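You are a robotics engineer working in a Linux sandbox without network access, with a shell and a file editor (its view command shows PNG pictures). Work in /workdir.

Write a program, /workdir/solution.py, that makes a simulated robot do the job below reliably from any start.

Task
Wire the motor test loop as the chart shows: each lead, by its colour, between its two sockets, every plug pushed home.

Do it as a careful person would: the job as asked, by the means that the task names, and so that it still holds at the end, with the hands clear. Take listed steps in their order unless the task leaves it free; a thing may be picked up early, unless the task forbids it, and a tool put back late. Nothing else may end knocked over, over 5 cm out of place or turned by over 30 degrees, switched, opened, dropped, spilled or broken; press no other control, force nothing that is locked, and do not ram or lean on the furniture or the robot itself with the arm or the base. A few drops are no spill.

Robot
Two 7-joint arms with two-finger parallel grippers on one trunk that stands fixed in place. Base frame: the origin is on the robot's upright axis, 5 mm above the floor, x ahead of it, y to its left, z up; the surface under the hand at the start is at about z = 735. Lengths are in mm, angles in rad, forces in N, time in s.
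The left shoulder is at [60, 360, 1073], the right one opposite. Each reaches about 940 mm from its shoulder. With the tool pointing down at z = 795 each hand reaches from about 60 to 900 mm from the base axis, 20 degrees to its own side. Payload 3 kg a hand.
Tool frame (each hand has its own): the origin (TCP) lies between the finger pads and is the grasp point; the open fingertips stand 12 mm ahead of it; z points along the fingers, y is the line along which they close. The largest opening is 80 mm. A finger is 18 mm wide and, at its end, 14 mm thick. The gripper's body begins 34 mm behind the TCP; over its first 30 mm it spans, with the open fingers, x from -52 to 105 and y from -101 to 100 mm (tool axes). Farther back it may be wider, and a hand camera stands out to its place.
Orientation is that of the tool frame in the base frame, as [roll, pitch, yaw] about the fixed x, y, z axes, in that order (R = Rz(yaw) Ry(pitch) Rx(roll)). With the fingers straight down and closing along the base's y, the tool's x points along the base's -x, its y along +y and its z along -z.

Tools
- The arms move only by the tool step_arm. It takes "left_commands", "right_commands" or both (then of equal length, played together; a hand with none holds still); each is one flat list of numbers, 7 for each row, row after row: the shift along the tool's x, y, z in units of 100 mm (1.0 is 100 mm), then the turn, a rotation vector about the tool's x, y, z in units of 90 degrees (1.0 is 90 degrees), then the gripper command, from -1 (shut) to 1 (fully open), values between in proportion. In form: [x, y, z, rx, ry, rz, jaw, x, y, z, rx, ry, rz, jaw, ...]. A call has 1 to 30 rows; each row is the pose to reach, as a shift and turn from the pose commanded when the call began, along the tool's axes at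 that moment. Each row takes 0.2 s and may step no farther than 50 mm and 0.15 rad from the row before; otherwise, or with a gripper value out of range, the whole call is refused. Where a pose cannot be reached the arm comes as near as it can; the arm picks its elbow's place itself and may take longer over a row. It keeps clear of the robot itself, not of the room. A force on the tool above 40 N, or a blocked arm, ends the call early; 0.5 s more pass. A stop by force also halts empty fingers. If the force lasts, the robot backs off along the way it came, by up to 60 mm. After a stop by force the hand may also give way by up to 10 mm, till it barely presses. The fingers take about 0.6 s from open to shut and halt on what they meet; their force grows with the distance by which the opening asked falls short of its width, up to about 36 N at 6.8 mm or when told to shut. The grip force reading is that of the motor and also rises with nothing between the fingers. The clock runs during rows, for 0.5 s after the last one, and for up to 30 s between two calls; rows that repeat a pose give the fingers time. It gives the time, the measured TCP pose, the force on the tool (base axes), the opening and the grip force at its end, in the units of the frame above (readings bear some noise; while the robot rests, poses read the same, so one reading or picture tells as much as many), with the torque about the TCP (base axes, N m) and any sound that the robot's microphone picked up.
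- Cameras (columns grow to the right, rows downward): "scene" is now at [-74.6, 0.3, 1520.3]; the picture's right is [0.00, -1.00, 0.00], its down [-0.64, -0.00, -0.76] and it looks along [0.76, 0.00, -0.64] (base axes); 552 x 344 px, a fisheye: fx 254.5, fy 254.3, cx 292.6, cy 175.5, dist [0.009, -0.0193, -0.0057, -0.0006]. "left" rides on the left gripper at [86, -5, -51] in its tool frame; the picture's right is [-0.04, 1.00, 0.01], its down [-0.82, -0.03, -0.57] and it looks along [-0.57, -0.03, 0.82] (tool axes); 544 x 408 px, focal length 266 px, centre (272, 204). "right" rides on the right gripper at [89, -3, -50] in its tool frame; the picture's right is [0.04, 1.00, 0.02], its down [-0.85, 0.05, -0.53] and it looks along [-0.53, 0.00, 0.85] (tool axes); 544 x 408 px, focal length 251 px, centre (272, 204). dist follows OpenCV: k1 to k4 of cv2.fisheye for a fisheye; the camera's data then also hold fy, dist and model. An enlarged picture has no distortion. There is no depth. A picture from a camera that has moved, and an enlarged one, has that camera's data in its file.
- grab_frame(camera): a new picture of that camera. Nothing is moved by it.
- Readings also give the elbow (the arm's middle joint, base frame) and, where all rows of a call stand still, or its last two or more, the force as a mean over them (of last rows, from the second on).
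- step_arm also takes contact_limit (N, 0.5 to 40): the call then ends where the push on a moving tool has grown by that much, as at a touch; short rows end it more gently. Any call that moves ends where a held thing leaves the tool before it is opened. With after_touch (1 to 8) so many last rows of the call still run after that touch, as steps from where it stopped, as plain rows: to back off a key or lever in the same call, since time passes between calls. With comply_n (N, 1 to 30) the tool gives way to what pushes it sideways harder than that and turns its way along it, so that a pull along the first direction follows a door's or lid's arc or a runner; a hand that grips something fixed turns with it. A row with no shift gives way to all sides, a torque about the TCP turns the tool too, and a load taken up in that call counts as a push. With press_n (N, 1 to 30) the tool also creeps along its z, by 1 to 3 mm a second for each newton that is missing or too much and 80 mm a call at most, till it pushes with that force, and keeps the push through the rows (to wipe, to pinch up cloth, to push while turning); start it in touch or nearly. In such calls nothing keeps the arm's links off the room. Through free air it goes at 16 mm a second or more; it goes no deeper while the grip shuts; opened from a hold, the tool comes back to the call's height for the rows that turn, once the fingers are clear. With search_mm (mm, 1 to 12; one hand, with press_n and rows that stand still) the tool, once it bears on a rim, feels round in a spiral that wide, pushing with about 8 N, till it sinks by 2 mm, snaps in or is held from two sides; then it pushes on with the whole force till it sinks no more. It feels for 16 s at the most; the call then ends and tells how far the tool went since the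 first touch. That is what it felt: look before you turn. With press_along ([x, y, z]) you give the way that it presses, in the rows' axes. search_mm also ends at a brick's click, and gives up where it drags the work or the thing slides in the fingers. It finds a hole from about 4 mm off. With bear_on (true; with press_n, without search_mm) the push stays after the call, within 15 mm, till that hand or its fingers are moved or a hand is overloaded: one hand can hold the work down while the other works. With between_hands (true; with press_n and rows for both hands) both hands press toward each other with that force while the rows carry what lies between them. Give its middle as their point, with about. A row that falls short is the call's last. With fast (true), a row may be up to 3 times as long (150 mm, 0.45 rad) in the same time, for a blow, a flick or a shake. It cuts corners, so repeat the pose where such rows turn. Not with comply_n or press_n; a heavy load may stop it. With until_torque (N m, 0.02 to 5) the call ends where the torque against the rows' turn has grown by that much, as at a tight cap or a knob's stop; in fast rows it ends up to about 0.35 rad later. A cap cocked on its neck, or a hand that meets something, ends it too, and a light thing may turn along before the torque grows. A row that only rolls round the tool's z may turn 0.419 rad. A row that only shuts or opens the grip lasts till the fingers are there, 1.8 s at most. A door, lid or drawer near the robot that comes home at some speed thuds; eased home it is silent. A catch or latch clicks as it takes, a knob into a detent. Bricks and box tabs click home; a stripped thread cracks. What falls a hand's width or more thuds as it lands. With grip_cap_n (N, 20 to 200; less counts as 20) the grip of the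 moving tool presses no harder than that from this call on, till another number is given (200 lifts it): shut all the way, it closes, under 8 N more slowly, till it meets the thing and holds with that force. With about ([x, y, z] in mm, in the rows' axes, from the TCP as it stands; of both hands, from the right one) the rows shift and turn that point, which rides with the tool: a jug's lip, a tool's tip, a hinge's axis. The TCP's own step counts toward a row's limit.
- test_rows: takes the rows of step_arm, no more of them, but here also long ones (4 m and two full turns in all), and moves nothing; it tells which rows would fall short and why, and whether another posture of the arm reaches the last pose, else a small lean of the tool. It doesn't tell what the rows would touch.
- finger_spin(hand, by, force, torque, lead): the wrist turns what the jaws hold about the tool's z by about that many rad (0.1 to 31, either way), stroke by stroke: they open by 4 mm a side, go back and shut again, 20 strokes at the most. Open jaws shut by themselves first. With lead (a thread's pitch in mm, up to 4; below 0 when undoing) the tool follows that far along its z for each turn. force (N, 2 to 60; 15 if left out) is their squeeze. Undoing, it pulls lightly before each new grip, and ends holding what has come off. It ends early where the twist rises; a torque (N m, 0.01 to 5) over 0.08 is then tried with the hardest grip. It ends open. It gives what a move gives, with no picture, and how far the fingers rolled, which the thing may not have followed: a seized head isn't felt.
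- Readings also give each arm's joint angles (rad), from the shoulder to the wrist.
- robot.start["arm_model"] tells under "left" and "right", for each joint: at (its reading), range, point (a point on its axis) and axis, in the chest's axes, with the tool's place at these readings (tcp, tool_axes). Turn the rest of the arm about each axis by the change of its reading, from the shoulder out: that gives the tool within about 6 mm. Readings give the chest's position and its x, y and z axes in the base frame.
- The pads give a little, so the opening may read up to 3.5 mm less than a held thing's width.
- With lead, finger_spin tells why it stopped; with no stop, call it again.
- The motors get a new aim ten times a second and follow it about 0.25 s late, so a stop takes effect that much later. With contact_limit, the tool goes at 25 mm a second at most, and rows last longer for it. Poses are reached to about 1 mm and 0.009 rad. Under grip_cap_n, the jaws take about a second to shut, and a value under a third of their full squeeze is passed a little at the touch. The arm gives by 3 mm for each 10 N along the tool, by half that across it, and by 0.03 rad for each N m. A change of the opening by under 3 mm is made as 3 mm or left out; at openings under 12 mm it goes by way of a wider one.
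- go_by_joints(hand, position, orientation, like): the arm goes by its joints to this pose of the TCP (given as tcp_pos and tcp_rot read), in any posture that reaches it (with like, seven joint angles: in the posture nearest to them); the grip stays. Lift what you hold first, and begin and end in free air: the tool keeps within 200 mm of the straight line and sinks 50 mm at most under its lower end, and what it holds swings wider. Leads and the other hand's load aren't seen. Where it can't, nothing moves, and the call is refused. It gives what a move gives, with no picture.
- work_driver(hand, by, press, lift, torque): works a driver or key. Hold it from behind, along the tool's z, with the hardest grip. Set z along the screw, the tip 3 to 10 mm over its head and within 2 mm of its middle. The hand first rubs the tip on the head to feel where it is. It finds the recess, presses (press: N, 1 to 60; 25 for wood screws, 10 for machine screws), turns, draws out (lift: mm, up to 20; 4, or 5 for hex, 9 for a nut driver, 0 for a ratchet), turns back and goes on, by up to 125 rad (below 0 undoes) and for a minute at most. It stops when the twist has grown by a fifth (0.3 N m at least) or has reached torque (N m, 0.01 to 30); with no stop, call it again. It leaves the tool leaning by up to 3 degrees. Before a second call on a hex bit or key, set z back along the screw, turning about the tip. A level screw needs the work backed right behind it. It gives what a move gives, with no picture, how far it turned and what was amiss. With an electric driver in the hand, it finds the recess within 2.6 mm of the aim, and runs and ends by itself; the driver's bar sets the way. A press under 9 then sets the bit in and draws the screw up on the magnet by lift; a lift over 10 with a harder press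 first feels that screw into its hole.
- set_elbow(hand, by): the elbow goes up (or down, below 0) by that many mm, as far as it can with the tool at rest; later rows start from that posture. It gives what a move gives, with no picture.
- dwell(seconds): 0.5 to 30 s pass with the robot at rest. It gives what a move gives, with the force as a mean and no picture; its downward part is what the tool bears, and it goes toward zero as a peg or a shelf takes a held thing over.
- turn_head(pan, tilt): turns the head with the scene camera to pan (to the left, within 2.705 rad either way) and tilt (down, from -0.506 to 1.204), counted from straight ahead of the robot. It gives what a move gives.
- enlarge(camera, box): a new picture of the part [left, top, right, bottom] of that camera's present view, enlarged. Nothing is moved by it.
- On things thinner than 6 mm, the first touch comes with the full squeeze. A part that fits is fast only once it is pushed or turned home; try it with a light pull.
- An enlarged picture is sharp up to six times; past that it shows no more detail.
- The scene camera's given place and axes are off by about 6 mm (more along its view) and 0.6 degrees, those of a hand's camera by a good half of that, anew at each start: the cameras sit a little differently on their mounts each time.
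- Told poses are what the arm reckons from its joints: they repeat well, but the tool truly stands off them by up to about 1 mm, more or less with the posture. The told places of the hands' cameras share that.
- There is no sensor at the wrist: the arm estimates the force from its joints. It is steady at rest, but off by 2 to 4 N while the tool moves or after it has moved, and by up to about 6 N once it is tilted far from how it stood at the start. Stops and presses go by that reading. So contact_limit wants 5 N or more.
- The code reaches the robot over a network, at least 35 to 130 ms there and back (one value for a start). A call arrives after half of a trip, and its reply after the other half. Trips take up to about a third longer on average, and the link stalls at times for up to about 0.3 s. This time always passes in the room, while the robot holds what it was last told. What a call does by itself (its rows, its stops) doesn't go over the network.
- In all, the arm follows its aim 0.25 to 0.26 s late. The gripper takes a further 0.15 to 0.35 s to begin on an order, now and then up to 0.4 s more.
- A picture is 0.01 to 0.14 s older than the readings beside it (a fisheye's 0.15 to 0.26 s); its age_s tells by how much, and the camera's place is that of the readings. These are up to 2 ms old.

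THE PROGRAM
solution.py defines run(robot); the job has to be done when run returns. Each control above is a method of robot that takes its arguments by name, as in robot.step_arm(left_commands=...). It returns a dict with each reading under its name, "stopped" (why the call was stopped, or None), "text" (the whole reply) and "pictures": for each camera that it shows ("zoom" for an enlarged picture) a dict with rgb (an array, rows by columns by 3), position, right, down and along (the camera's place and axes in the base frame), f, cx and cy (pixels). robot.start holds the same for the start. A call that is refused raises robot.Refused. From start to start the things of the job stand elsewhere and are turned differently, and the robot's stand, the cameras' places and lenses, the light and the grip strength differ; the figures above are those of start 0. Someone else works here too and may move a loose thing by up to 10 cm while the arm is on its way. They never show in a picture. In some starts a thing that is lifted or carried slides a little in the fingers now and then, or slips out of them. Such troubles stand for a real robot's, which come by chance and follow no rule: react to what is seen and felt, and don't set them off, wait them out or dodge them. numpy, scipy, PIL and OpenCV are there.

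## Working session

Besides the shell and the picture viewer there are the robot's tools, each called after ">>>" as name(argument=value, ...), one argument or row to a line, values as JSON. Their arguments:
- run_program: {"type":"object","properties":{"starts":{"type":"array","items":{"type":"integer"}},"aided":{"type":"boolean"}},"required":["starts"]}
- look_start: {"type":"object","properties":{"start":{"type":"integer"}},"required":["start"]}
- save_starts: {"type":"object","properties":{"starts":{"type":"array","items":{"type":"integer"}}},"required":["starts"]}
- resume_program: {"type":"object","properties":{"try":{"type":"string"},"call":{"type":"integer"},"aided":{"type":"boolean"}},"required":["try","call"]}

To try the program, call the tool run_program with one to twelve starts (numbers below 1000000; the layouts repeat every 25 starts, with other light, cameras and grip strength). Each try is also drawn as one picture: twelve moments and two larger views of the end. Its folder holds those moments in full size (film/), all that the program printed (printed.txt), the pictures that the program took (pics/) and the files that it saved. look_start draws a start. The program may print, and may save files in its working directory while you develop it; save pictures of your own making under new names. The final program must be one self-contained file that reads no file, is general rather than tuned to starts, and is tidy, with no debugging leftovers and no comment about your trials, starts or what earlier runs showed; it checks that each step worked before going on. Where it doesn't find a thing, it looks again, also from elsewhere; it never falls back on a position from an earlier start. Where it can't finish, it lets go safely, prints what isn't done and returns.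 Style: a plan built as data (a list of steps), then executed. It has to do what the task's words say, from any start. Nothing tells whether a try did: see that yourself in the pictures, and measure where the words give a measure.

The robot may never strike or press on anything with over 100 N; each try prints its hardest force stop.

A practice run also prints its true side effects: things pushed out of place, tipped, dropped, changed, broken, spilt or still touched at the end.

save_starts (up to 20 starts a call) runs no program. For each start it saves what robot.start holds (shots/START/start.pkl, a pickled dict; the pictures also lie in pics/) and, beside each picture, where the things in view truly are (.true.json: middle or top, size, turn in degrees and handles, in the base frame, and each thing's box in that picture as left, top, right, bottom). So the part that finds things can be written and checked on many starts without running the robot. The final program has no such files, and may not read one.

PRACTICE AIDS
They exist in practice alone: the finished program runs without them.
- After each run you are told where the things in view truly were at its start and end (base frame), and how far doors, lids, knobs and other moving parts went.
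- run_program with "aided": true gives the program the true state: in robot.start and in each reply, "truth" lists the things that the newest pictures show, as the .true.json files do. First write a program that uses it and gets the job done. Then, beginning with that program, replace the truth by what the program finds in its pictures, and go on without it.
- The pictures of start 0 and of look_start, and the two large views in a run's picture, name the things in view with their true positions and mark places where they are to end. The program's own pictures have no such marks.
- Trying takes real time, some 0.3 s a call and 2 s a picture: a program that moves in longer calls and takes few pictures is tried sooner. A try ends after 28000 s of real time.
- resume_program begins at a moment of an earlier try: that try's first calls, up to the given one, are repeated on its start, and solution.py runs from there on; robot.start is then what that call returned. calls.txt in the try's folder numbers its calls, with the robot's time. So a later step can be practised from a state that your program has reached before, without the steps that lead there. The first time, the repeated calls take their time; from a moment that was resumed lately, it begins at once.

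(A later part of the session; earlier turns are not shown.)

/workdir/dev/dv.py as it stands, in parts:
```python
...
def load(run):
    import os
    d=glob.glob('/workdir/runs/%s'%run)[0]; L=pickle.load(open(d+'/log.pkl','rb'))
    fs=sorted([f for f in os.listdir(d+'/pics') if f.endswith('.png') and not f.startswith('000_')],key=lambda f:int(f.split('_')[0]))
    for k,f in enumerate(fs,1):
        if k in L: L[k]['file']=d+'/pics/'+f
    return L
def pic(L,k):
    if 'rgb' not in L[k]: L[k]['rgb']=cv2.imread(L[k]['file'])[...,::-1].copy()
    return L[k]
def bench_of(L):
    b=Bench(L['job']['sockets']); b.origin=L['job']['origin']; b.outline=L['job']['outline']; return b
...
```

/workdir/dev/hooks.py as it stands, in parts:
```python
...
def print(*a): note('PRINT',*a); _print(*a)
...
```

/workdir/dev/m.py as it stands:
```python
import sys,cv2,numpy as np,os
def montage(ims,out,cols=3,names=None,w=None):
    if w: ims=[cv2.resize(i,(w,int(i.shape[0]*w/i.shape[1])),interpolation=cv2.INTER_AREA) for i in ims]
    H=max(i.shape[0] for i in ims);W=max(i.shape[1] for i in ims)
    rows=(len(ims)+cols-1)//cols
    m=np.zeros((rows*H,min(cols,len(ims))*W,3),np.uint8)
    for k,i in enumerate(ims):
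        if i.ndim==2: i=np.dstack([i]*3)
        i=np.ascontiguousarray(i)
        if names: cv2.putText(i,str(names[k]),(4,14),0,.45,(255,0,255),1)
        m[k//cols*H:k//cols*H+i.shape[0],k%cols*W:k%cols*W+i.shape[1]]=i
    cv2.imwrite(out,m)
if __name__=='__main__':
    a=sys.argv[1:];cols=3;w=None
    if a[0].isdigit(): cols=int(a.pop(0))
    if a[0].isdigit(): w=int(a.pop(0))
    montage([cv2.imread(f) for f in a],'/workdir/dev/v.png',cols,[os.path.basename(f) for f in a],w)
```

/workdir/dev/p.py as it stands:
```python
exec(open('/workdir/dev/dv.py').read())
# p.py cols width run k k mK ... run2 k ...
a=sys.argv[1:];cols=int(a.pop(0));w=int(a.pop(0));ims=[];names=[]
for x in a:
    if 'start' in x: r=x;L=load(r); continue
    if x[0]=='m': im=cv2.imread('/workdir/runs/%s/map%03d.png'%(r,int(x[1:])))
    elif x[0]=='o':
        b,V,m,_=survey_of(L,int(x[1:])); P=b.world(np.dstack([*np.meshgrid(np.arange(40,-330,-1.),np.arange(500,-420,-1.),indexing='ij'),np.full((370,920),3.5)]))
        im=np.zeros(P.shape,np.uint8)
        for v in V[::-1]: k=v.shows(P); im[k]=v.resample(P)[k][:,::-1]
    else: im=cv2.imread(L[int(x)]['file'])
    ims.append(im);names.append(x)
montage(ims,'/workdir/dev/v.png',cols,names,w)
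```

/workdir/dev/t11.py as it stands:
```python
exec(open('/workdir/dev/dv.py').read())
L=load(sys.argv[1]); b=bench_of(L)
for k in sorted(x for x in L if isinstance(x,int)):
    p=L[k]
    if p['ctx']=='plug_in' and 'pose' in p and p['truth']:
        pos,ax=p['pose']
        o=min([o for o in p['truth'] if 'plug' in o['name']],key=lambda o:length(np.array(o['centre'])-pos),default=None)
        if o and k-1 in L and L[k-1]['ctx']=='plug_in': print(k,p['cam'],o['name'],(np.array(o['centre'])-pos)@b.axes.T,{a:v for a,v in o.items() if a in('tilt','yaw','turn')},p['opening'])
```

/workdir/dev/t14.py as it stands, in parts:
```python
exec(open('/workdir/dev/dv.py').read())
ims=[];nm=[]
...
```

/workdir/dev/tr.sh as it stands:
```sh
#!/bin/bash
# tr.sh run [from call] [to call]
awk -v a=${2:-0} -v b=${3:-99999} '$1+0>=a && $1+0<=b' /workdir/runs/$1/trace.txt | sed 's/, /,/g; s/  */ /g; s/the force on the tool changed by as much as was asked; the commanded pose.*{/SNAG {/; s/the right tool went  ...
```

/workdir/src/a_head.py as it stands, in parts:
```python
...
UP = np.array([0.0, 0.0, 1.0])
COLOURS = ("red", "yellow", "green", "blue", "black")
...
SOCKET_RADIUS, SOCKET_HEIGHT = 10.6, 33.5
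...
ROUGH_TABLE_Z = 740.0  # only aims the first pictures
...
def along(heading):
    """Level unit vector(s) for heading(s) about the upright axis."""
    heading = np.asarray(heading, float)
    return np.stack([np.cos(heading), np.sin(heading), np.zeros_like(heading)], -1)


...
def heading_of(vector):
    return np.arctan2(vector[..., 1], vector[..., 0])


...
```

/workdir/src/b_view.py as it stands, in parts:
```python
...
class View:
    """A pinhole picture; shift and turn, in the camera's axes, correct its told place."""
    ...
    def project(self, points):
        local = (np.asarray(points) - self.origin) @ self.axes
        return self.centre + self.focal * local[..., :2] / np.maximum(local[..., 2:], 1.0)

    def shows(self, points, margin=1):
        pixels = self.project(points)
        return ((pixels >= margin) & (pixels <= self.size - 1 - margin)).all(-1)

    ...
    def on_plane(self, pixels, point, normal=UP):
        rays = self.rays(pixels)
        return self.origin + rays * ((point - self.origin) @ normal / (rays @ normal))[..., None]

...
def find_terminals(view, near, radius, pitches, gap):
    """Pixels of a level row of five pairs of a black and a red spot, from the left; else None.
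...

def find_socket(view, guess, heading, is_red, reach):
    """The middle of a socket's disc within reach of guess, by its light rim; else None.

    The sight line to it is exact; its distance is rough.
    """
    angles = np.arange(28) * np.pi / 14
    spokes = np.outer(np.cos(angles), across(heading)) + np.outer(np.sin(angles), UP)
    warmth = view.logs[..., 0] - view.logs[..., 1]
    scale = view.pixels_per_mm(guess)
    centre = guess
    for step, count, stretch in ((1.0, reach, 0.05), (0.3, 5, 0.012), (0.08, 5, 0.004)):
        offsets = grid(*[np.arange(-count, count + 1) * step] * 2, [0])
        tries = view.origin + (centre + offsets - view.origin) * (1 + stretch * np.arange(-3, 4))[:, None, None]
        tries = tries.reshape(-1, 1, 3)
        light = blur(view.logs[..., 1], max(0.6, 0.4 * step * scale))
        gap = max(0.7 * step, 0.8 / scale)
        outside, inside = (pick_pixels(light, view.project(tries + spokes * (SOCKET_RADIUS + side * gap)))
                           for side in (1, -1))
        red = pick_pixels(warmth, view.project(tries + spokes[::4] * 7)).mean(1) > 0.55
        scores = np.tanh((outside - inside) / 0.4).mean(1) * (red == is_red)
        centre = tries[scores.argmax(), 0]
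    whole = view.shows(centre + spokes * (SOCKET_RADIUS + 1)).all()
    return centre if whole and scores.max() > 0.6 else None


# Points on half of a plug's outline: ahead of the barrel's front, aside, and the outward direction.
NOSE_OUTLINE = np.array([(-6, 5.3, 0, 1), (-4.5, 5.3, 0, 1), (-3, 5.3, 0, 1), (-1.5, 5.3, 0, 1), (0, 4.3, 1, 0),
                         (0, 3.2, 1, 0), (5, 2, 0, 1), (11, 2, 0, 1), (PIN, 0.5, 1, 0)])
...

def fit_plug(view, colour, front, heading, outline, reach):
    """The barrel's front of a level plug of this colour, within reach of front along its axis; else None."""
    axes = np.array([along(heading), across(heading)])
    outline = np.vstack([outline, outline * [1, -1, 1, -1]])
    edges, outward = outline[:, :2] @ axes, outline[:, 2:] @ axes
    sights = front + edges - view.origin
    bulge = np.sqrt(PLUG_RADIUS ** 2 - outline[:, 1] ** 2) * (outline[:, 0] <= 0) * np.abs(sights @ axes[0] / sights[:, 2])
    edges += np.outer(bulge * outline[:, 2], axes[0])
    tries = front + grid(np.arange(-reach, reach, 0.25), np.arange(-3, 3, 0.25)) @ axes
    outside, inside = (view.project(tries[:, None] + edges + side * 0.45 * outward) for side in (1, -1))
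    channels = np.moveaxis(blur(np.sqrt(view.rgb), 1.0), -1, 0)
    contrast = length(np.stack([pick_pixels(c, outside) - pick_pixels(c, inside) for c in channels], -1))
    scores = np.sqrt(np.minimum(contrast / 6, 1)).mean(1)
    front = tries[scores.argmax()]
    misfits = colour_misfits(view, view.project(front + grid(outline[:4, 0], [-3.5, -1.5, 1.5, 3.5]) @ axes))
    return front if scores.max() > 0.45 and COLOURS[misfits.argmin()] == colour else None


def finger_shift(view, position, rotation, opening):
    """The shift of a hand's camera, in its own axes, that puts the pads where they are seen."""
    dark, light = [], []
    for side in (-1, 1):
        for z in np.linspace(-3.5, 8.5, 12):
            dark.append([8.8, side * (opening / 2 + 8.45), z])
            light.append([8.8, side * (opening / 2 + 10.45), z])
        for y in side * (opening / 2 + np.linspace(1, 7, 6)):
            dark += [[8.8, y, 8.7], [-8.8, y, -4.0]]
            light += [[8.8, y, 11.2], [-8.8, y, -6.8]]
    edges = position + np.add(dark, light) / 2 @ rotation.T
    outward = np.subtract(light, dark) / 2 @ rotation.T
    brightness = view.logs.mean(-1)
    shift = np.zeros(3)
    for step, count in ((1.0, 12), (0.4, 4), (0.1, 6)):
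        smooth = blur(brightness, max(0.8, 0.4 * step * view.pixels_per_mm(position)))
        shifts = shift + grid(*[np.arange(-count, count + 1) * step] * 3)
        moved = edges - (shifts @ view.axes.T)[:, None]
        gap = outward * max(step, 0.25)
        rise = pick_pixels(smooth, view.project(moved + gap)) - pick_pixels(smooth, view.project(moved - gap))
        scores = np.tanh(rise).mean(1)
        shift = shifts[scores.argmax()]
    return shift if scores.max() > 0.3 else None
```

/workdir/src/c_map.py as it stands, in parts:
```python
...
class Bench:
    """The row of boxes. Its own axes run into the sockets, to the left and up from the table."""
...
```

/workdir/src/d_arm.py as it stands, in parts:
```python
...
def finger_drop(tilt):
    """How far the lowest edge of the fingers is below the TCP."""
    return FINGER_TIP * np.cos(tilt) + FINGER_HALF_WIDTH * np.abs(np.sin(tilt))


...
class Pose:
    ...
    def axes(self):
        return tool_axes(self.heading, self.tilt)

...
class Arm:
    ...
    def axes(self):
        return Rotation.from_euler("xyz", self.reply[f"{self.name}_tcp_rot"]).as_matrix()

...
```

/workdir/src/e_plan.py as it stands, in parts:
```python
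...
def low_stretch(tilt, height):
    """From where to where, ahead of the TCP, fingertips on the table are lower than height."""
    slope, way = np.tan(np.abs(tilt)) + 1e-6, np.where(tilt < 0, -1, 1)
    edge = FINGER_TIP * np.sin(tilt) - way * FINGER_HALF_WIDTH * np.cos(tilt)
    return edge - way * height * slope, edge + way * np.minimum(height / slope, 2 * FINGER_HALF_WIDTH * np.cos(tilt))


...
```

```bash
cd /workdir && for s in 18 21 22; do echo "== $s"; grep -E "inject|insert|push |PRINT|PUSH" runs/032_start$s/trace.txt | sed 's/, /,/g; s/  */ /g; s/^ *[0-9]* [0-9]* //' | cut -c1-420 | awk '/^inject/{printf "%s :: ",$0;next}{print}'; done; grep -m1 took runs/032_start*/trace.txt
```

```text
== 18
inject 0 0 0 :: insert p30 True nose -1.2 |-7.2,-0.5,0.2
push True c6.5,0.1,-0.2 c6.4,-0.0,-0.2
inject 0 0 0 :: insert p37 True nose -1.2 |-11.5,0.1,0.2 c-10.9,0.1,-0.2 p-10.8,0.0,-0.1 p-10.7,0.0,0.1 p-10.4,-0.2,1.2 p-10.4,-0.2,1.3 p-10.0,-0.0,0.5 p-8.2,0.2,-1.7 |-13.0,0.2,-1.6 c-10.3,-0.2,-1.4 p-9.9,-0.2,-1.3 p-9.8,-0.2,-1.2 p-9.8,-0.2,-1.0 p-9.7,0.1,0.0 p-9.7,0.1,-1.0 p-7.0,-0.1,-2.6
push True c2.7,-0.0,0.0 c6.6,0.0,-1.3 c6.5,0.0,-1.5
inject 0 2.0 0 :: insert p44 True nose 4.7 |-13.9,0.5,0.1 c-13.7,-0.4,-1.2 |-13.8,-0.1,-2.0 c-13.4,-0.6,-4.2 |-13.5,-0.2,1.8 c-13.2,-0.8,0.9 |-13.2,0.1,-5.3 c-12.0,-1.0,-8.3 |-12.5,0.4,-7.4 c-11.5,-0.3,-8.6 p-11.5,-0.3,-8.2 p-11.3,-0.3,-5.9 p-11.4,-0.1,-3.4 p-11.3,-0.2,-1.9 p-7.8,0.1,-8.8
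push False c15.8,-1.5,-8.3 c18.5,-1.3,-7.2 c18.8,-1.2,-6.4 c18.8,-1.3,-6.7 c18.6,0.6,-4.4
PUSH HOME 4 -3.75000000000002
push False c2.7,-0.3,-0.9 c2.7,-0.5,-0.8 c3.2,-0.6,-0.1 c3.2,-0.6,0.0 c3.4,2.3,2.1
PRINT black lead: a plug is not in its socket; trying again
inject 0 0 10 :: insert p54 True nose -0.8 |-13.8,-0.1,-0.3 c-13.6,-0.6,-0.8 |-13.5,-1.2,-2.5 c-13.4,-0.3,-3.0 |-13.6,-0.6,2.1 c-13.5,-1.0,1.6 |-13.5,-0.6,-4.8 c-13.4,-0.8,-5.2 |-13.0,-0.3,-7.7 c-9.1,-0.6,-8.7 p-9.0,-0.6,-8.6 p-6.3,-0.4,-4.6
push True c8.3,-0.1,1.7 c8.2,-0.1,1.6
inject 1.2 0 0 :: insert p61 True nose -1.0 |-12.4,-1.3,-0.7 c-5.8,-1.5,-1.1
push True c8.1,-0.2,0.7 c8.0,-0.0,0.5
inject 0 -2.5 0 :: insert p72 True nose -0.5 |-14.5,-1.1,-0.0 c-14.4,-0.9,-0.1 |-14.6,0.2,-2.1 c-14.4,-0.1,-2.0 |-12.8,-0.4,2.8 c-5.4,-0.2,3.1
push True c6.5,0.1,0.3 c6.3,0.2,0.1
inject 0 0 6 :: insert p79 True nose -1.5 |-14.9,0.5,-0.0 c-14.8,0.8,-0.2 |-14.7,0.2,-2.5 c-14.7,0.5,-2.7 |-14.7,0.0,2.1 c-14.8,0.3,2.0 |-10.5,0.2,-4.9 c-9.2,0.8,-4.6 p-7.1,0.7,-3.7
push True c7.4,-0.0,1.3 c7.2,-0.4,1.2
inject 0 0 13 :: insert p86 True nose -0.8 |-13.5,-0.3,0.1 c-13.1,-0.3,-1.4 |-13.0,0.3,-2.2 c-12.8,-0.0,-3.5 |-12.8,-0.1,2.7 c-12.3,-0.4,1.7 |-12.4,-0.1,-4.5 c-12.1,-0.5,-5.5 |-12.0,0.0,-7.0 c-11.7,-0.1,-7.8 |-11.6,0.3,-9.7 c-11.2,-0.0,-10.2 p-11.2,-0.2,-9.7 p-11.3,-0.2,-6.8 p-11.4,-0.1,-5.3 p-11.3,-0.3,-4.0 p-8.7,-0.7,-9.4 p-6.8,-0.7,-13.0
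push False c11.3,-0.5,-4.2 c14.2,-0.7,-4.0 c14.3,-0.4,-3.2 c14.2,-0.3,-3.2 c14.0,2.1,-0.8
PUSH HOME 3 -3.7500000000000138
push False c2.5,0.2,-0.9 c2.4,0.0,-0.9 c2.8,0.3,0.1 c2.9,0.4,0.2 c2.8,1.8,2.8
PRINT red lead: a plug is not in its socket; trying again
inject -2.2 0 0 :: insert p96 True nose -1.3 |-14.5,0.2,-1.0 c-14.5,0.1,-0.8 |-14.7,-0.6,-3.1 c-14.5,-0.9,-2.8 |-13.2,1.2,1.9 c-10.1,1.9,1.8 p-8.6,1.5,1.1 p-7.8,1.6,0.6
push True c7.3,0.5,-1.4 c7.3,0.7,-1.6
inject 0 3.5 0 :: insert p103 True nose -1.5 |-15.9,-0.2,-0.8 c-15.8,-0.2,-0.5 |-14.5,-0.0,-3.2 c-6.7,0.1,-3.1
push True c6.3,0.1,-0.3 c6.2,0.2,-0.3
inject 0 0 0 :: insert p110 True nose -1.7 |-10.4,-0.2,-0.1 c-7.2,-0.2,0.2
push True c6.5,0.2,0.2 c6.4,0.2,0.2
inject 0 0 0 :: insert p117 True nose -1.0 |-5.7,0.2,-0.7
push True c6.2,0.6,-0.3 c6.1,0.3,-0.6
PRINT All leads are connected.
== 21
inject 0 0 0 :: insert p26 True nose 4.0 |-14.1,-0.1,0.3 c-13.5,-0.6,-1.8 |-13.2,-0.4,-2.2 c-7.0,-0.2,-3.3
push True c14.0,-0.0,0.6 c13.9,-0.2,0.5
inject 0 0 0 :: insert p33 True nose -0.3 |-13.1,-0.2,0.0 c-6.3,-0.3,0.5
push True c7.2,-0.5,0.1 c7.0,-0.8,0.2
inject 0 2.0 0 :: insert p40 True nose 0.0 |-9.7,0.2,-0.6 c-5.5,0.1,-0.5
push True c12.4,0.2,1.0 c12.2,0.4,0.9
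inject 0 0 10 :: insert p47 True nose -0.2 |-13.6,-0.4,-0.5 c-13.5,-0.3,-0.7 |-13.5,-0.1,-2.2 c-13.5,-0.3,-2.5 |-13.3,-0.1,1.8 c-13.1,-0.4,1.2 |-13.2,0.1,-4.5 c-12.9,-0.1,-5.3 |-12.8,-0.5,-7.7 c-12.6,-0.8,-8.5 |-12.1,-0.3,-9.6 c-9.8,-0.2,-10.1 p-9.2,-0.2,-9.9 p-8.5,-0.0,-8.0 p-8.1,0.1,-5.3 p-4.5,-0.1,-2.7
push True c12.0,-0.2,1.4 c11.9,-0.1,1.3
inject 1.2 0 0 :: insert p54 True nose 2.7 |-9.2,-1.0,0.7 c-6.1,-1.5,0.1
push True c9.8,-0.0,0.0 c9.7,0.0,0.0
inject 0 -2.5 0 :: insert p61 True nose 0.0 |-15.2,-0.0,-0.3 c-15.1,0.2,0.1 |-15.0,-0.3,-2.8 c-14.9,-0.4,-2.8 |-14.4,-0.5,2.6 c-7.0,-0.1,2.8
push True c7.3,0.4,-0.7 c7.2,0.5,-0.8
inject 0 0 6 :: insert p68 True nose 0.2 |-14.6,-1.0,0.2 c-14.0,-2.0,-0.6 |-12.9,-0.2,-2.8 c-8.1,-0.5,-2.6 p-6.7,-0.4,-2.0
push True c12.8,0.1,1.7 c12.5,0.2,1.7
inject 0 0 13 :: insert p75 True nose -0.3 |-14.1,-0.0,-0.2 c-13.7,-0.8,-1.8 |-13.3,0.2,-3.0 c-13.1,-0.4,-3.5 |-13.2,-0.4,2.3 c-13.1,-0.8,1.8 |-13.3,-0.5,-5.1 c-13.2,-0.8,-5.5 |-13.0,-0.4,-7.1 c-13.0,-0.5,-7.1 |-12.7,0.0,-9.4 c-10.3,-0.1,-11.0 p-10.2,-0.1,-10.7 p-9.3,-0.3,-8.3 p-8.0,-0.1,-5.2 p-5.2,-0.0,-3.4
push True c7.0,0.0,0.3 c12.5,0.0,0.7 c12.3,0.3,0.8
PRINT yellow lead: it is caught on something; trying again
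inject -2.2 0 0 :: insert p90 True nose 2.2 |-14.1,-0.6,-0.7 c-13.9,-1.0,-0.6 |-14.0,-0.8,-2.5 c-13.6,-1.4,-2.8 |-13.9,-0.1,1.1 c-13.7,-0.5,1.4 |-13.7,-0.4,-4.6 c-13.4,-1.4,-5.4 |-13.2,-0.6,-6.6 c-13.0,-1.4,-7.9 |-12.7,0.2,-9.4 c-12.6,-0.3,-10.7 |-12.7,-0.1,4.9 c-12.5,-0.3,4.4 |-12.3,2.1,-0.7 c-12.3,1.5,-1.4 |-12.3,-2.7,-0.4 c-11.4,-3.4,-1.9 p-11.4,-3.5,-1.5 p-11.6,-3.5,0.4 |-11.4,-0.2,-1.0 c-11.2,-0.6,-1.7 p-11.2,-0.2,-0.9 p-11.1,-0.4
push False c15.6,0.1,-5.7 c15.5,0.2,-5.8 c15.5,0.1,-5.9 c15.3,0.2,-6.2 c15.0,2.1,-3.2
PUSH HOME 7 -3.7500000000000093
push False c3.9,-2.3,-0.7 c3.8,-2.2,-0.6 c4.3,-2.2,0.7 c4.2,-2.3,0.4 c4.2,2.3,3.1
PRINT yellow lead: a plug is not in its socket; trying again
PRINT yellow lead: the fingers do not hold it (they are 0.0 mm apart); trying again
inject 0 3.5 0 :: insert p104 True nose -1.0 |-15.7,-0.3,-0.7 c-15.8,-0.4,-0.6 |-11.6,-0.5,-2.7 c-11.2,-0.4,-3.3 p-10.5,-0.3,-2.5 p-7.9,-0.3,-1.0
push True c13.1,0.3,1.2 c13.0,0.2,1.1
inject 0 0 0 :: insert p111 True nose 0.0 |-12.9,-0.0,-0.4 c-4.8,-0.2,-0.1
push True c10.4,0.1,-0.6 c10.3,0.5,-0.7
PRINT All leads are connected.
== 22
inject 0 0 0 :: insert p30 True nose -1.8 |-17.5,0.4,0.2 c-17.7,0.6,0.2 |-17.5,0.6,-3.4 c-17.5,1.0,-3.1 |-17.7,0.1,2.5 c-17.7,0.2,2.4 |-14.7,0.6,-5.5 c-14.0,0.6,-6.0 p-13.8,0.7,-5.6 p-13.4,0.8,-5.2 p-13.4,0.7,-5.0 p-9.6,0.4,-0.2
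push True c7.0,0.7,1.6 c7.0,0.6,1.7
inject 0 0 0 :: insert p37 True nose -0.3 |-14.5,-0.1,0.2 c-14.4,0.0,0.4 |-14.6,-0.2,-1.8 c-14.6,-0.2,-1.8 |-12.3,0.0,2.5 c-8.1,0.1,1.4
push True c9.9,0.2,-2.2 c9.9,0.2,-2.4
PRINT black lead: the plug does not sit well in the fingers; trying again
inject 0 2.0 0 :: insert p50 True nose -0.2 |-9.6,-0.1,0.5 c-7.4,-0.2,0.1
push True c3.8,-0.2,-1.2 c7.5,-0.0,-2.1 c7.4,0.2,-2.4
inject 0 0 10 :: insert p57 True nose 4.3 |-14.8,0.1,-0.3 c-14.6,-0.1,-1.5 |-14.3,0.1,-3.1 c-13.6,-0.2,-4.0 |-13.1,-0.3,1.8 c-12.8,-0.7,1.3 |-11.9,-0.7,-5.4 c-11.3,-0.7,-6.4 p-10.9,-0.6,-4.0 p-10.3,-0.5,-3.0 p-10.0,-0.9,-0.4 p-9.4,-0.7,1.7 p-4.8,-0.8,-5.7
push False c16.3,0.2,-5.2 c16.4,0.0,-5.2 c16.6,0.3,-4.7 c16.6,0.3,-4.7 c16.2,1.4,-2.2
PUSH HOME 0 2.249999999999931
push False c1.8,0.3,0.0 c1.7,0.3,-0.1 c1.8,0.3,0.0 c1.5,0.0,-0.8 c1.1,0.8,0.0
PRINT black lead: a plug is not in its socket; trying again
PRINT black lead: the plug does not sit well in the fingers; trying again
inject 1.2 0 0 :: insert p77 True nose 0.0 |-13.0,-0.6,0.5 c-7.7,-0.8,0.5
push True c8.1,-0.1,0.1 c8.0,-0.2,0.0
inject 0 -2.5 0 :: insert p84 True nose 3.0 |-14.8,0.3,-0.2 c-14.6,-0.5,0.4 |-14.8,0.3,-3.1 c-14.3,-0.3,-2.7 |-9.1,0.0,1.7 c-5.3,0.3,2.1
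push True c7.1,-0.1,0.5 c6.9,-0.2,0.4
inject 0 0 6 :: insert p91 True nose 1.3 |-14.9,-0.1,0.6 c-14.9,-0.1,0.5 |-11.2,0.8,-3.3 c-10.4,0.3,-2.7 p-10.0,0.3,-2.2 p-6.5,0.4,0.4
push True c8.0,-0.3,0.5 c8.0,-0.3,0.5
inject 0 0 13 :: insert p98 True nose 1.2 |-14.4,-0.4,0.3 c-14.4,-0.3,0.1 |-14.2,-1.0,-2.4 c-14.2,-1.1,-2.7 |-14.0,-0.9,2.1 c-13.9,-0.5,1.8 |-14.0,-0.2,-4.2 c-13.9,-0.2,-4.6 |-13.6,0.3,-7.8 c-13.5,0.2,-7.9 |-11.0,0.2,-9.4 c-10.6,-0.1,-9.7 p-10.5,-0.2,-9.3 p-10.6,-0.0,-6.6 p-10.2,-0.1,-5.2 p-9.0,-0.1,-2.3 p-8.8,-0.3,-3.1 p-9.0,-0.2,-4.9 |-14.5,0.6,1.0 c-13.5,0.6,-0.6 |-13.1,2.0,0.4 c-12.4,1.7,-0.8 |-11.3,-2.0,-0.6 c-9.7,-2.2,-1.7 p-9.
push False c14.4,-0.2,-4.5 c14.5,-0.4,-4.9 c14.8,-0.4,-4.0 c14.7,-0.4,-4.5 c14.5,2.4,-2.1
PUSH HOME 2 -2.25000000000008
push False c6.6,-1.2,-1.9 c6.9,-1.2,-2.2 c6.9,-1.3,-2.2 c6.9,-1.3,-2.4 c6.7,1.2,-0.1
PRINT yellow lead: a plug is not in its socket; trying again
inject -2.2 0 0 :: insert p108 True nose 0.5 |-14.5,-0.3,-0.4 c-14.3,-0.2,-0.4 |-14.2,-0.5,-2.1 c-14.1,-0.5,-2.1 |-14.1,0.0,2.5 c-14.1,0.1,2.4 |-14.3,-0.1,-4.9 c-14.3,0.1,-4.9 |-14.2,-0.5,-6.9 c-14.1,-0.7,-7.1 |-14.1,-0.4,-9.3 c-14.1,-0.3,-9.3 |-14.3,0.3,4.5 c-14.2,0.2,4.4 |-13.1,1.5,-0.4 c-5.9,1.9,0.0
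push True c8.4,0.3,0.8 c8.2,0.5,0.7
inject 0 3.5 0 :: insert p115 True nose -1.5 |-15.4,-0.4,-0.0 c-15.3,-0.4,0.3 |-15.6,0.5,-2.9 c-15.6,0.5,-3.0 |-12.6,-0.0,2.3 c-12.1,0.3,2.4 p-12.1,0.3,2.3 p-11.5,0.3,1.7 p-11.3,0.4,0.4 p-11.2,0.4,-0.4 p-10.5,-0.0,-1.5 p-10.5,-0.0,-1.5 |-16.0,0.5,-0.2 c-12.4,0.3,-0.4 p-12.3,0.2,-0.3 p-12.3,0.1,-0.2 p-12.3,0.0,-0.1 p-12.3,0.0,-0.1 p-12.3,0.1,-0.4 p-11.9,0.3,-0.9 |-18.0,0.1,-7.1 c-17.9,0.3,-7.0 |-17.9,-0.1,-9.4 c-17.9,0.3,-9.5 |-17.8,-0
push True c0.2,-0.2,0.0 c3.6,-0.6,-1.3 c12.8,-0.4,-2.7 c12.8,-0.6,-2.8
inject 0 0 0 :: insert p122 True nose 1.0 |-13.2,0.3,0.3 c-4.5,0.2,-0.0
push True c11.1,0.1,-1.7 c11.1,-0.2,-1.9
inject 0 0 0 :: insert p129 True nose 0.8 |-13.8,-0.6,0.3 c-6.5,0.1,0.7
push True c7.9,0.4,0.2 c7.7,1.0,0.0
PRINT All leads are connected.
runs/032_start18/trace.txt: 73  104    took rise 0.2 op 2.4 grip 29
runs/032_start21/trace.txt: 73  112    took rise -0.1 op 8.8 grip 30
runs/032_start22/trace.txt: 73  106    took rise -0.2 op 2.1 grip 31
```

```bash
cd /workdir && dev/tr.sh 032_start20; python3 dev/p.py 4 380 032_start20 2 5 7 8 9 10 11 12 13 14 15 16
```

```text
 11 14 [('red',[1,3]),('yellow',[2,7]),('green',[6,9]),('blue',[5,8]),('black',[0,4])]
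 95 143 PRINT Could not measure the sockets: not all sockets can be measured
 95 143 PRINT Not done: the red,yellow,green,blue,black lead(s).
 95 143 real time 131
```

View /workdir/dev/v.png

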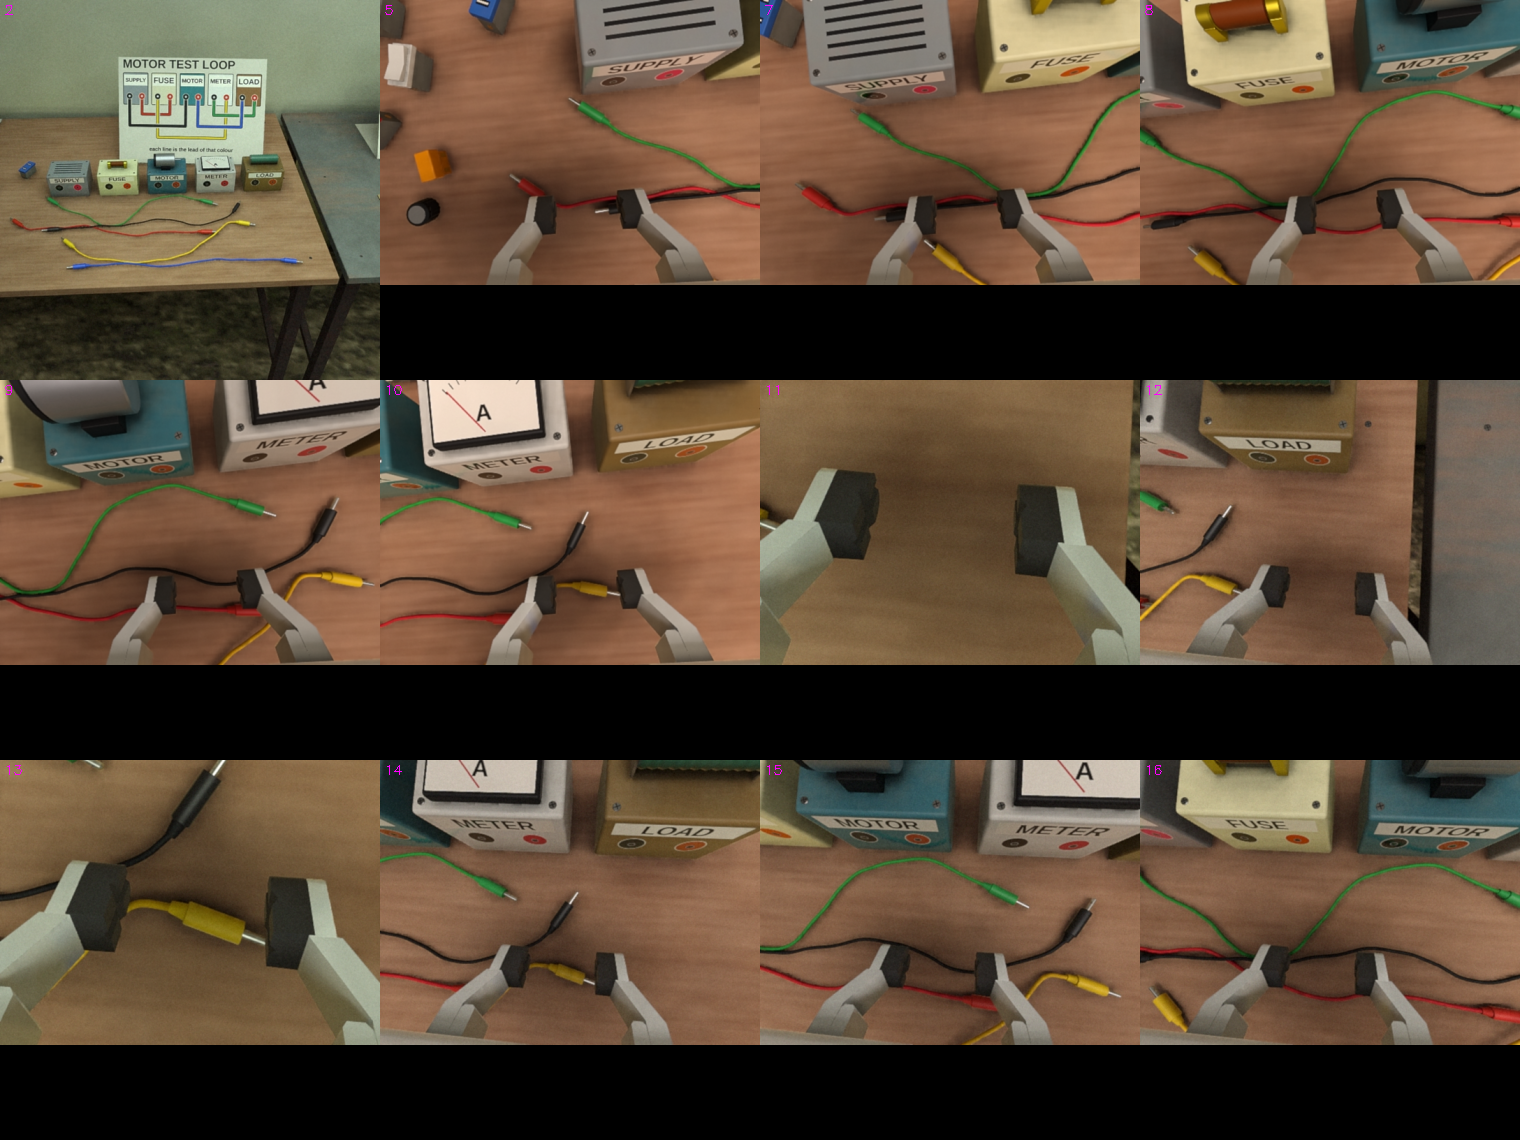

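```bash
cd /workdir && cat > dev/t15.py <<'E'
exec(open('/workdir/dev/dv.py').read())
src=open('/workdir/src/b_view.py').read(); src=src[src.index('def find_socket'):src.index('# Points on half')]
exec(src.replace('def find_socket','def fs').replace('    return centre if whole','    return centre, whole, scores.max()\n    return centre if whole'))
L=load(sys.argv[1]); k0=[k for k in L if isinstance(k,int) and L[k]['cam']=='scene'][1]
near=800*along(0.04)+(ROUGH_TABLE_Z+SOCKET_HEIGHT)*UP; v=View(pic(L,k0)); b=Bench(v.on_plane(find_terminals(v,near,SOCKET_RADIUS,(112,152),0.365),near))
off=np.zeros(3);cam=None
for k in sorted(k for k in L if isinstance(k,int)):
    p=L[k]
    if p['cam'] in('left','right') and p['f']<300 and k<int(sys.argv[2]):
        if p['cam']!=cam: off=np.zeros(3);cam=p['cam']
        v=View(pic(L,k),p['shift']); o=[]
        for n,g in enumerate(b.sockets):
            if v.shows(g+off,-25):
                c,w,s=fs(v,g+off,b.heading,n%2,42); o.append('%d:%.2f%s%s'%(n,s,'' if w else '!',(b.axes@(c-g)).round().astype(int).tolist()))
                if w and s>.6: off=(c-g)*.7
        print(k,cam[0],p['shift'],' '.join(o).replace(', ',','))
E
python3 dev/t15.py 032_start20 36; python3 - <<'E'
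exec(open('/workdir/dev/dv.py').read())
L=load('032_start20')
im=cv2.imread(L[12]['file']); a=cv2.resize(im[70:150,100:260],None,fx=4,fy=4,interpolation=cv2.INTER_CUBIC)
im=cv2.imread(L[14]['file']); b=cv2.resize(im[70:150,320:480],None,fx=4,fy=4,interpolation=cv2.INTER_CUBIC)
cv2.imwrite('/workdir/dev/v.png',np.hstack([a,b]))
E
```

```text
5 l [ 0.8 -3.2 -0.4] 0:0.52[-13,-16,-20] 1:0.45[-16,-22,-22] 2:0.22[-32,56,27]
7 l [ 1.1 -2.7 -0.6] 0:0.52[-12,-5,-23] 1:0.51[-16,-11,-24] 2:0.58[-17,-18,-19] 3:0.44[-14,-20,-19]
8 l [ 1.1 -2.7 -0.6] 1:0.30[-17,0,-20] 2:0.54[-17,-8,-19] 3:0.52[-13,-9,-22] 4:0.52[-15,-17,-23] 5:0.34[-16,-21,-22]
9 l [ 1.1 -2.7 -0.6] 3:0.35[-15,1,-18] 4:0.43[1,-22,27] 5:0.40[-16,-8,-24] 6:0.60[-14,-18,-20] 7:0.50[-15,-17,-18]
10 l [ 1.1 -2.7 -0.6] 5:0.00[-53,-65,27] 6:0.56[-14,-8,-18] 7:0.57[-14,-7,-20] 8:0.48[-15,-13,-23] 9:0.31[-13,-20,-23]
12 r [2.8 3.5 0.8] 7:0.47[-15,1,-17] 8:0.54[-15,0,-22] 9:0.48[-12,-6,-24]
14 r [2.6 4.3 0.9] 5:-0.00[-54,-68,26] 6:0.62[-14,-6,-19] 7:0.66[-13,-5,-22] 8:0.62[-15,-12,-24] 9:0.42[-14,-18,-21]
15 r [2.6 4.3 0.9] 3:0.41![-14,3,-20] 4:0.57[-16,-3,-22] 5:0.51[-16,-7,-24] 6:0.72[-14,-18,-20] 7:0.60[-15,-17,-18]
16 r [2.6 4.3 0.9] 1:0.37![-16,4,-22] 2:0.63[-16,-6,-20] 3:0.61[-14,-7,-21] 4:0.64[-15,-16,-23] 5:0.46[-16,-20,-23]
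18 l [ 1.  -2.8 -0.8] 0:0.23[-15,-16,-21] 1:0.19[-18,-22,-23] 2:0.28[28,22,23]
20 l [ 1.4 -3.1 -0.5] 0:0.26[27,19,-18] 1:0.23[-18,-11,-24] 2:0.29[-18,-18,-18] 3:0.27[52,-23,-31] 4:0.29[-27,59,28]
21 l [ 1.4 -3.1 -0.5] 0:0.27![15,6,-8] 1:0.13[-18,0,-21] 2:0.27[-19,-10,-16] 3:0.27[33,15,18] 4:0.30[24,-26,1] 5:-0.00[-49,-16,30] 6:0.28![21,24,28]
22 l [ 1.4 -3.1 -0.5] 3:0.00[-48,-66,30] 4:0.31[-2,-26,30] 5:0.00[-49,-41,30] 6:0.41[2,-23,0] 7:0.23[-17,-16,-16] 8:0.36[5,20,-19]
23 l [ 1.4 -3.1 -0.5] 4:0.13![8,1,-28] 5:0.00[-49,-66,30] 6:0.44[9,31,-19] 7:0.30[-16,-7,-20] 8:0.20[-17,-12,-21] 9:-0.00[-48,-16,30]
25 r [2.9 3.8 1. ] 7:-0.00[-50,-64,29] 8:0.26[-17,0,-23] 9:-0.00[-50,-39,29]
27 r [2.4 3.8 0.8] 5:0.00[-50,-67,29] 6:0.47[17,46,-30] 7:0.37[-16,-6,-21] 8:0.29[-17,-12,-23] 9:-0.00[-50,-17,29]
28 r [2.4 3.8 0.8] 3:-0.00[-50,-67,29] 4:0.30[2,-29,23] 5:-0.00[-50,-42,29] 6:0.43[17,-26,-31] 7:0.33[-17,-15,-17]
29 r [2.4 3.8 0.8] 1:0.18[-18,1,-21] 2:0.35[-18,-8,-18] 3:0.33[-15,-9,-20] 4:0.31[-17,-16,-21] 5:-0.00[-50,-17,29] 6:0.19[-26,52,24]
31 l [ 0.2 -2.9 -0.4] 0:0.62[-9,-16,-26] 1:0.59[-12,-24,-29] 2:0.57[-15,-24,-19] 3:-0.00![-61,-4,17]
33 l [ 0.4 -2.8 -0.1] 0:0.66[-8,-2,-29] 1:0.66[-11,-9,-32] 2:0.73[-13,-19,-26] 3:0.58[-11,-21,-24] 4:0.30![-24,-4,1]
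34 l [ 0.4 -2.8 -0.1] 0:0.37![-5,22,-37] 1:0.44[-13,3,-25] 2:0.69[-13,-6,-24] 3:0.65[-10,-8,-27] 4:0.67[-10,-19,-31] 5:0.48[-12,-24,-29] 6:0.38![4,-66,-60]
35 l [ 0.4 -2.8 -0.1] 2:0.37![-10,16,-34] 3:0.49[-12,2,-22] 4:0.60[-11,-2,-29] 5:0.52[-12,-7,-31] 6:0.74[-11,-20,-24] 7:0.64[-12,-20,-23] 8:0.50[42,-6,-54]
```

View /workdir/dev/v.png

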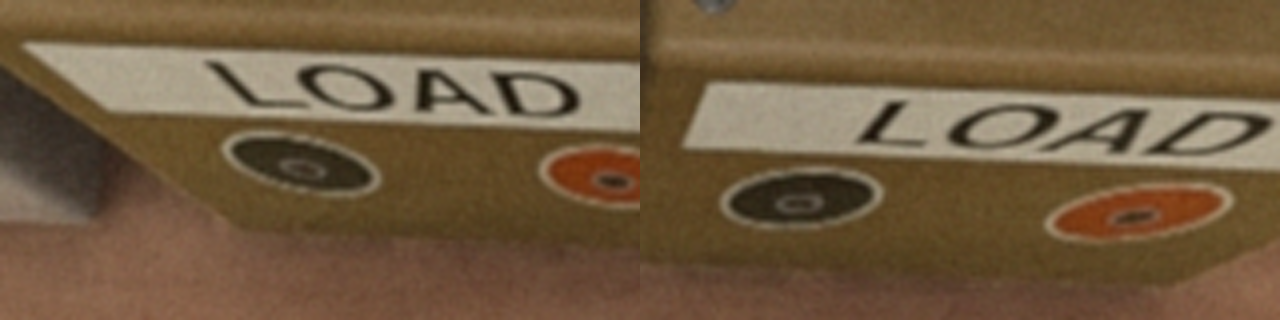

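```bash
cd /workdir && dev/tr.sh 032_start22 | grep -B4 "sit well" | cut -c1-150; python3 dev/t11.py 032_start22 | head -8; dev/tr.sh 032_start21 | grep -B6 -E "caught|not hold" | cut -c1-150; grep -h -B3 "nose [3-9]" runs/03[12]*/trace.txt | grep -E " do |nose" | sed 's/  */ /g' | cut -c1-90 | paste - - | awk '{print $5,$6,$10,$11,$12,$13,$14,$15,$16,$17; for(i=1;i<=NF;i++) if($i=="nose") print "   nose",$(i+1)}' | paste - -
```

```text
176 297 == p41 black L at [-91,209] lead 59 hand 7 tilt 30 op 56 front 19 cost 2.9/3.5 -> socket 4 top [-93,210] land [-195,340] 56
176 297 saw [([-86,-246],-112,0.91),([-87,216],59,0.89)] [[-85,217,6,88],[-82,-247,5,90]]
179 301 do p42 black L at [-90,210] lead 61 hand 9 tilt 30 op 56 front 19 cost 3.3/4.0 -> socket 4 top [-93,210] land [-195,340] 56
185 312 took rise -0.1 op 9.8 grip 31
191 347 PRINT black lead: the plug does not sit well in the fingers; trying again
--
332 610 == p68 black L at [-165,342] lead -10 hand -10 tilt 30 op 22 front 19 cost 0.1/0.1 -> socket 0
332 610 saw [([-158,340],-10,0.94)] [[-11,24,34,90],[-157,342,5,90]]
335 615 do p69 black L at [-165,344] lead -13 hand -13 tilt 30 op 22 front 19 cost 0.2/0.2 -> socket 0
341 625 took rise -0.2 op 9.8 grip 32
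345 632 PRINT black lead: the plug does not sit well in the fingers; trying again
30 right green plug [10.8  0.1 -6.9] {'yaw': 117.0, 'tilt': 101} 9.8
37 right green plug [10.1  0.2 -8.5] {'yaw': 110.0, 'tilt': 83} 9.4
44 left black plug [ 15.   -0.3 -10. ] {'yaw': -86.0, 'tilt': 89} 9.8
50 left black plug [10.2 -0.3 -9.4] {'yaw': -85.0, 'tilt': 85} 9.8
57 left black plug [ 14.8  -0.5 -11.1] {'yaw': -69.0, 'tilt': 90} 9.1
71 left black plug [10.5 -0.  -9.7] {'yaw': -80.0, 'tilt': 90} 9.8
77 left black plug [11.  -0.5 -9.8] {'yaw': -81.0, 'tilt': 90} 9.4
84 left red plug [13.5 -0.4 -9.5] {'yaw': -78.0, 'tilt': 91} 9.8
389 710 == p79 yellow L at [-138,-182] lead -125 hand 55 tilt 0 op 15 front 67 cost 0.2/3.8 -> lay [-239,-272] -100
389 710 saw [([-167,210],57,0.72),([-153,-233],-99,0.6)] [[-164,214,5,90],[-153,-237,5,90]]
392 714 do p80 yellow L at [-144,-187] lead -115 hand 65 tilt 0 op 15 front 60 cost 0.0/3.6 -> lay [-239,-272] -100
398 725 took rise 0.0 op 2.0 grip 30
399 730 reply 6 (left hand): SNAG {} [5.3,-2.0,-1.3] 2.0
400 732 reply 2 (left hand): SNAG {} [6.8,-0.3,-2.3] 2.0
407 742 PRINT yellow lead: it is caught on something; trying again
--
527 977 seat p94 7 False None [[-199,25,5,90],[-11,-150,28,158]]
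534 982 == p97 yellow L at [-205,18] lead 47 hand 47 tilt 30 op 22 front 19 cost 0.0/0.4 -> socket 2 top [-103,20] land [-215,-40] -49
534 982 saw [([-200,24],47,0.92)] [[-199,25,5,90],[-11,-150,28,158]]
537 986 do p98 yellow L at [-205,18] lead 50 hand 50 tilt 30 op 22 front 19 cost 0.0/0.4 -> socket 2 top [-103,20] land [-215,-40] -49
543 996 took rise -0.1 op 8.8 grip 30
544 999 reply 2 (left hand): the held thing left the tool; the commanded pose is now the measured one {} [1.7,-2.1,0.2] 0.0
544 999 PRINT yellow lead: the fingers do not hold it (they are 0.0 mm apart); trying again
red L lead 38 hand 0 tilt 30 op 40	   nose 3.0
black L lead 88 hand 36 tilt 44 op 56	   nose 7.5
red L lead 131 hand 151 tilt 30 op 28	   nose 3.5
green R lead -67 hand -15 tilt 44 op 56	   nose 5.8
blue R lead -42 hand -62 tilt 30 op 28	   nose 3.7
green R lead -22 hand -60 tilt 30 op 40	   nose 3.7
black L lead 91 hand 53 tilt 44 op 40	   nose 4.7
green L lead 68 hand 30 tilt 30 op 40	   nose 4.0
black L lead 40 hand 2 tilt 30 op 40	   nose 4.3
red L lead 89 hand 69 tilt 30 op 28	   nose 3.0
```

```bash
cd /workdir && cat > dev/t16.py <<'E'
exec(open('/workdir/dev/dv.py').read())
from multiprocessing import Pool
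src=open('/workdir/src/b_view.py').read(); src=src[src.index('def fit_plug'):src.index('def finger_shift')]
exec(src.replace('def fit_plug','def fp').replace('    return front if','    return front, scores.max(), COLOURS[misfits.argmin()]\n    return front if'))
def one(r):
    L=load(r);out=[]
    if 'job' not in L or L['job']['outline'] is None: return r
    b=bench_of(L);n=0;low=1
    for k in sorted(k for k in L if isinstance(k,int)):
        p=L[k]
        if p['ctx']=='plug_in' and L[k-1]['ctx']=='plug_in' and p['truth']:
            t=[o for o in p['truth'] if o['name'].endswith('plug') and np.linalg.norm(np.array(o['centre'])-p['pose'][0])<30]
            if not t: continue
            pos,R=p['pose']; hd=heading_of(R[:,1])+np.pi/2; tilt=np.arccos(-R[2,2]); f=pos+(19+np.mean(low_stretch(tilt,5.5)))*along(hd)-(finger_drop(tilt)-5.5)*UP
            col=t[0]['name'].split()[0]
            g,s,c=fp(View(pic(L,k),p['shift']),col,f+float(sys.argv[1])*along(hd),hd,NOSE_OUTLINE,float(sys.argv[2]))
            err=(g-t[0]['centre'])@along(hd)-10.3; n+=1; low=min(low,s)
            if abs(err)>2 or s<.5 or c!=col: out.append('%d:%s/%s t%d err %.1f s%.2f'%(k,col,c,t[0]['tilt'],err,s))
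    return r+' n %d low %.2f '%(n,low)+' | '.join(out)
with Pool(2) as P:
    for l in P.map(one,[r.split('/')[-1] for a in sys.argv[3:] for r in sorted(glob.glob('/workdir/runs/'+a))]): print(l)
E
python3 dev/t16.py 0 12 '031_*' '032_*' '022_*'; python3 dev/p.py 3 420 032_start22 30 44 71
```

```text
031_start10 n 10 low 0.63 
031_start11 n 10 low 0.61 
031_start13 n 10 low 0.65 
031_start14 n 10 low 0.65 
031_start16 n 11 low 0.65 
031_start18 n 28 low 0.53 38:green/green t113 err -2.1 s0.66 | 39:green/green t119 err -2.6 s0.61 | 45:green/green t102 err -3.5 s0.67 | 46:green/green t103 err -3.7 s0.65 | 47:green/green t103 err -4.0 s0.66 | 61:green/green t101 err -3.9 s0.67 | 62:green/green t102 err -3.9 s0.65
031_start19 n 10 low 0.58 
031_start6 n 9 low 0.55 
032_start18 n 12 low 0.50 
032_start20
032_start21 n 11 low 0.56 
032_start22 n 14 low 0.59 44:black/black t89 err -14.6 s0.66
022_start10 n 9 low 0.64 
022_start11 n 11 low 0.61 
022_start13 n 7 low 0.64 
022_start14 n 8 low 0.65 
022_start16 n 6 low 0.65 
022_start5 n 10 low 0.52 48:red/red t90 err -2.2 s0.58 | 105:black/black t90 err -17.0 s0.53
022_start6 n 9 low 0.56 55:black/black t90 err -13.8 s0.61
022_start8 n 11 low 0.53 
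```

View /workdir/dev/v.png

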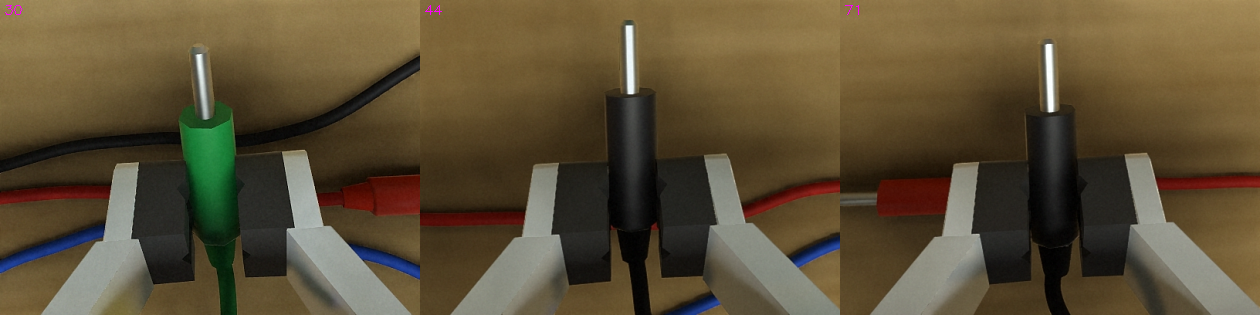

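```bash
cd /workdir && cat > dev/t17.py <<'E'
exec(open('/workdir/dev/dv.py').read())
import os
if not os.path.exists('/tmp/noses.pkl'):
    D=[]
    for r in [r.split('/')[-1] for a in ('022_*','031_*','032_*') for r in sorted(glob.glob('/workdir/runs/'+a))]:
        L=load(r)
        for k in sorted(k for k in L if isinstance(k,int)):
            p=L[k]
            if p['ctx']=='plug_in' and L[k-1]['ctx']=='plug_in' and p['truth']:
                t=[o for o in p['truth'] if o['name'].endswith('plug') and np.linalg.norm(np.array(o['centre'])-p['pose'][0])<30]
                if t: D.append((r,k,dict(pic(L,k),truth=None),t[0]))
    pickle.dump(D,open('/tmp/noses.pkl','wb'))
D=pickle.load(open('/tmp/noses.pkl','rb'))
def guess(p):
    pos,R=p['pose']; hd=heading_of(R[:,1])+np.pi/2; tilt=np.arccos(-R[2,2]); return pos+(19+np.mean(low_stretch(tilt,5.5)))*along(hd)-(finger_drop(tilt)-5.5)*UP,hd,tilt
if __name__=='__main__':
    ims=[];nm=[]
    S=sorted(D,key=lambda d:d[3]['tilt']); S=S[:6]+S[30:150:8]+[d for d in S if d[3]['tilt']>92][:9]
    for r,k,p,t in S:
        f,hd,tilt=guess(p); v=View(p,p['shift']); c=v.project(np.array(t['centre'])+10*along(hd)).astype(int)
        ims.append(cv2.resize(np.clip(p['rgb'][max(c[1]-60,0):max(c[1]-60,0)+110,c[0]-55:c[0]+55,::-1]*1.4,0,255).astype(np.uint8),None,fx=1.4,fy=1.4)); nm.append('%d/%d'%(t['tilt'],round(np.degrees(tilt))))
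    montage(ims,'/workdir/dev/v.png',10,nm,150)
E
python3 dev/t17.py
```

```text
(no output)
```

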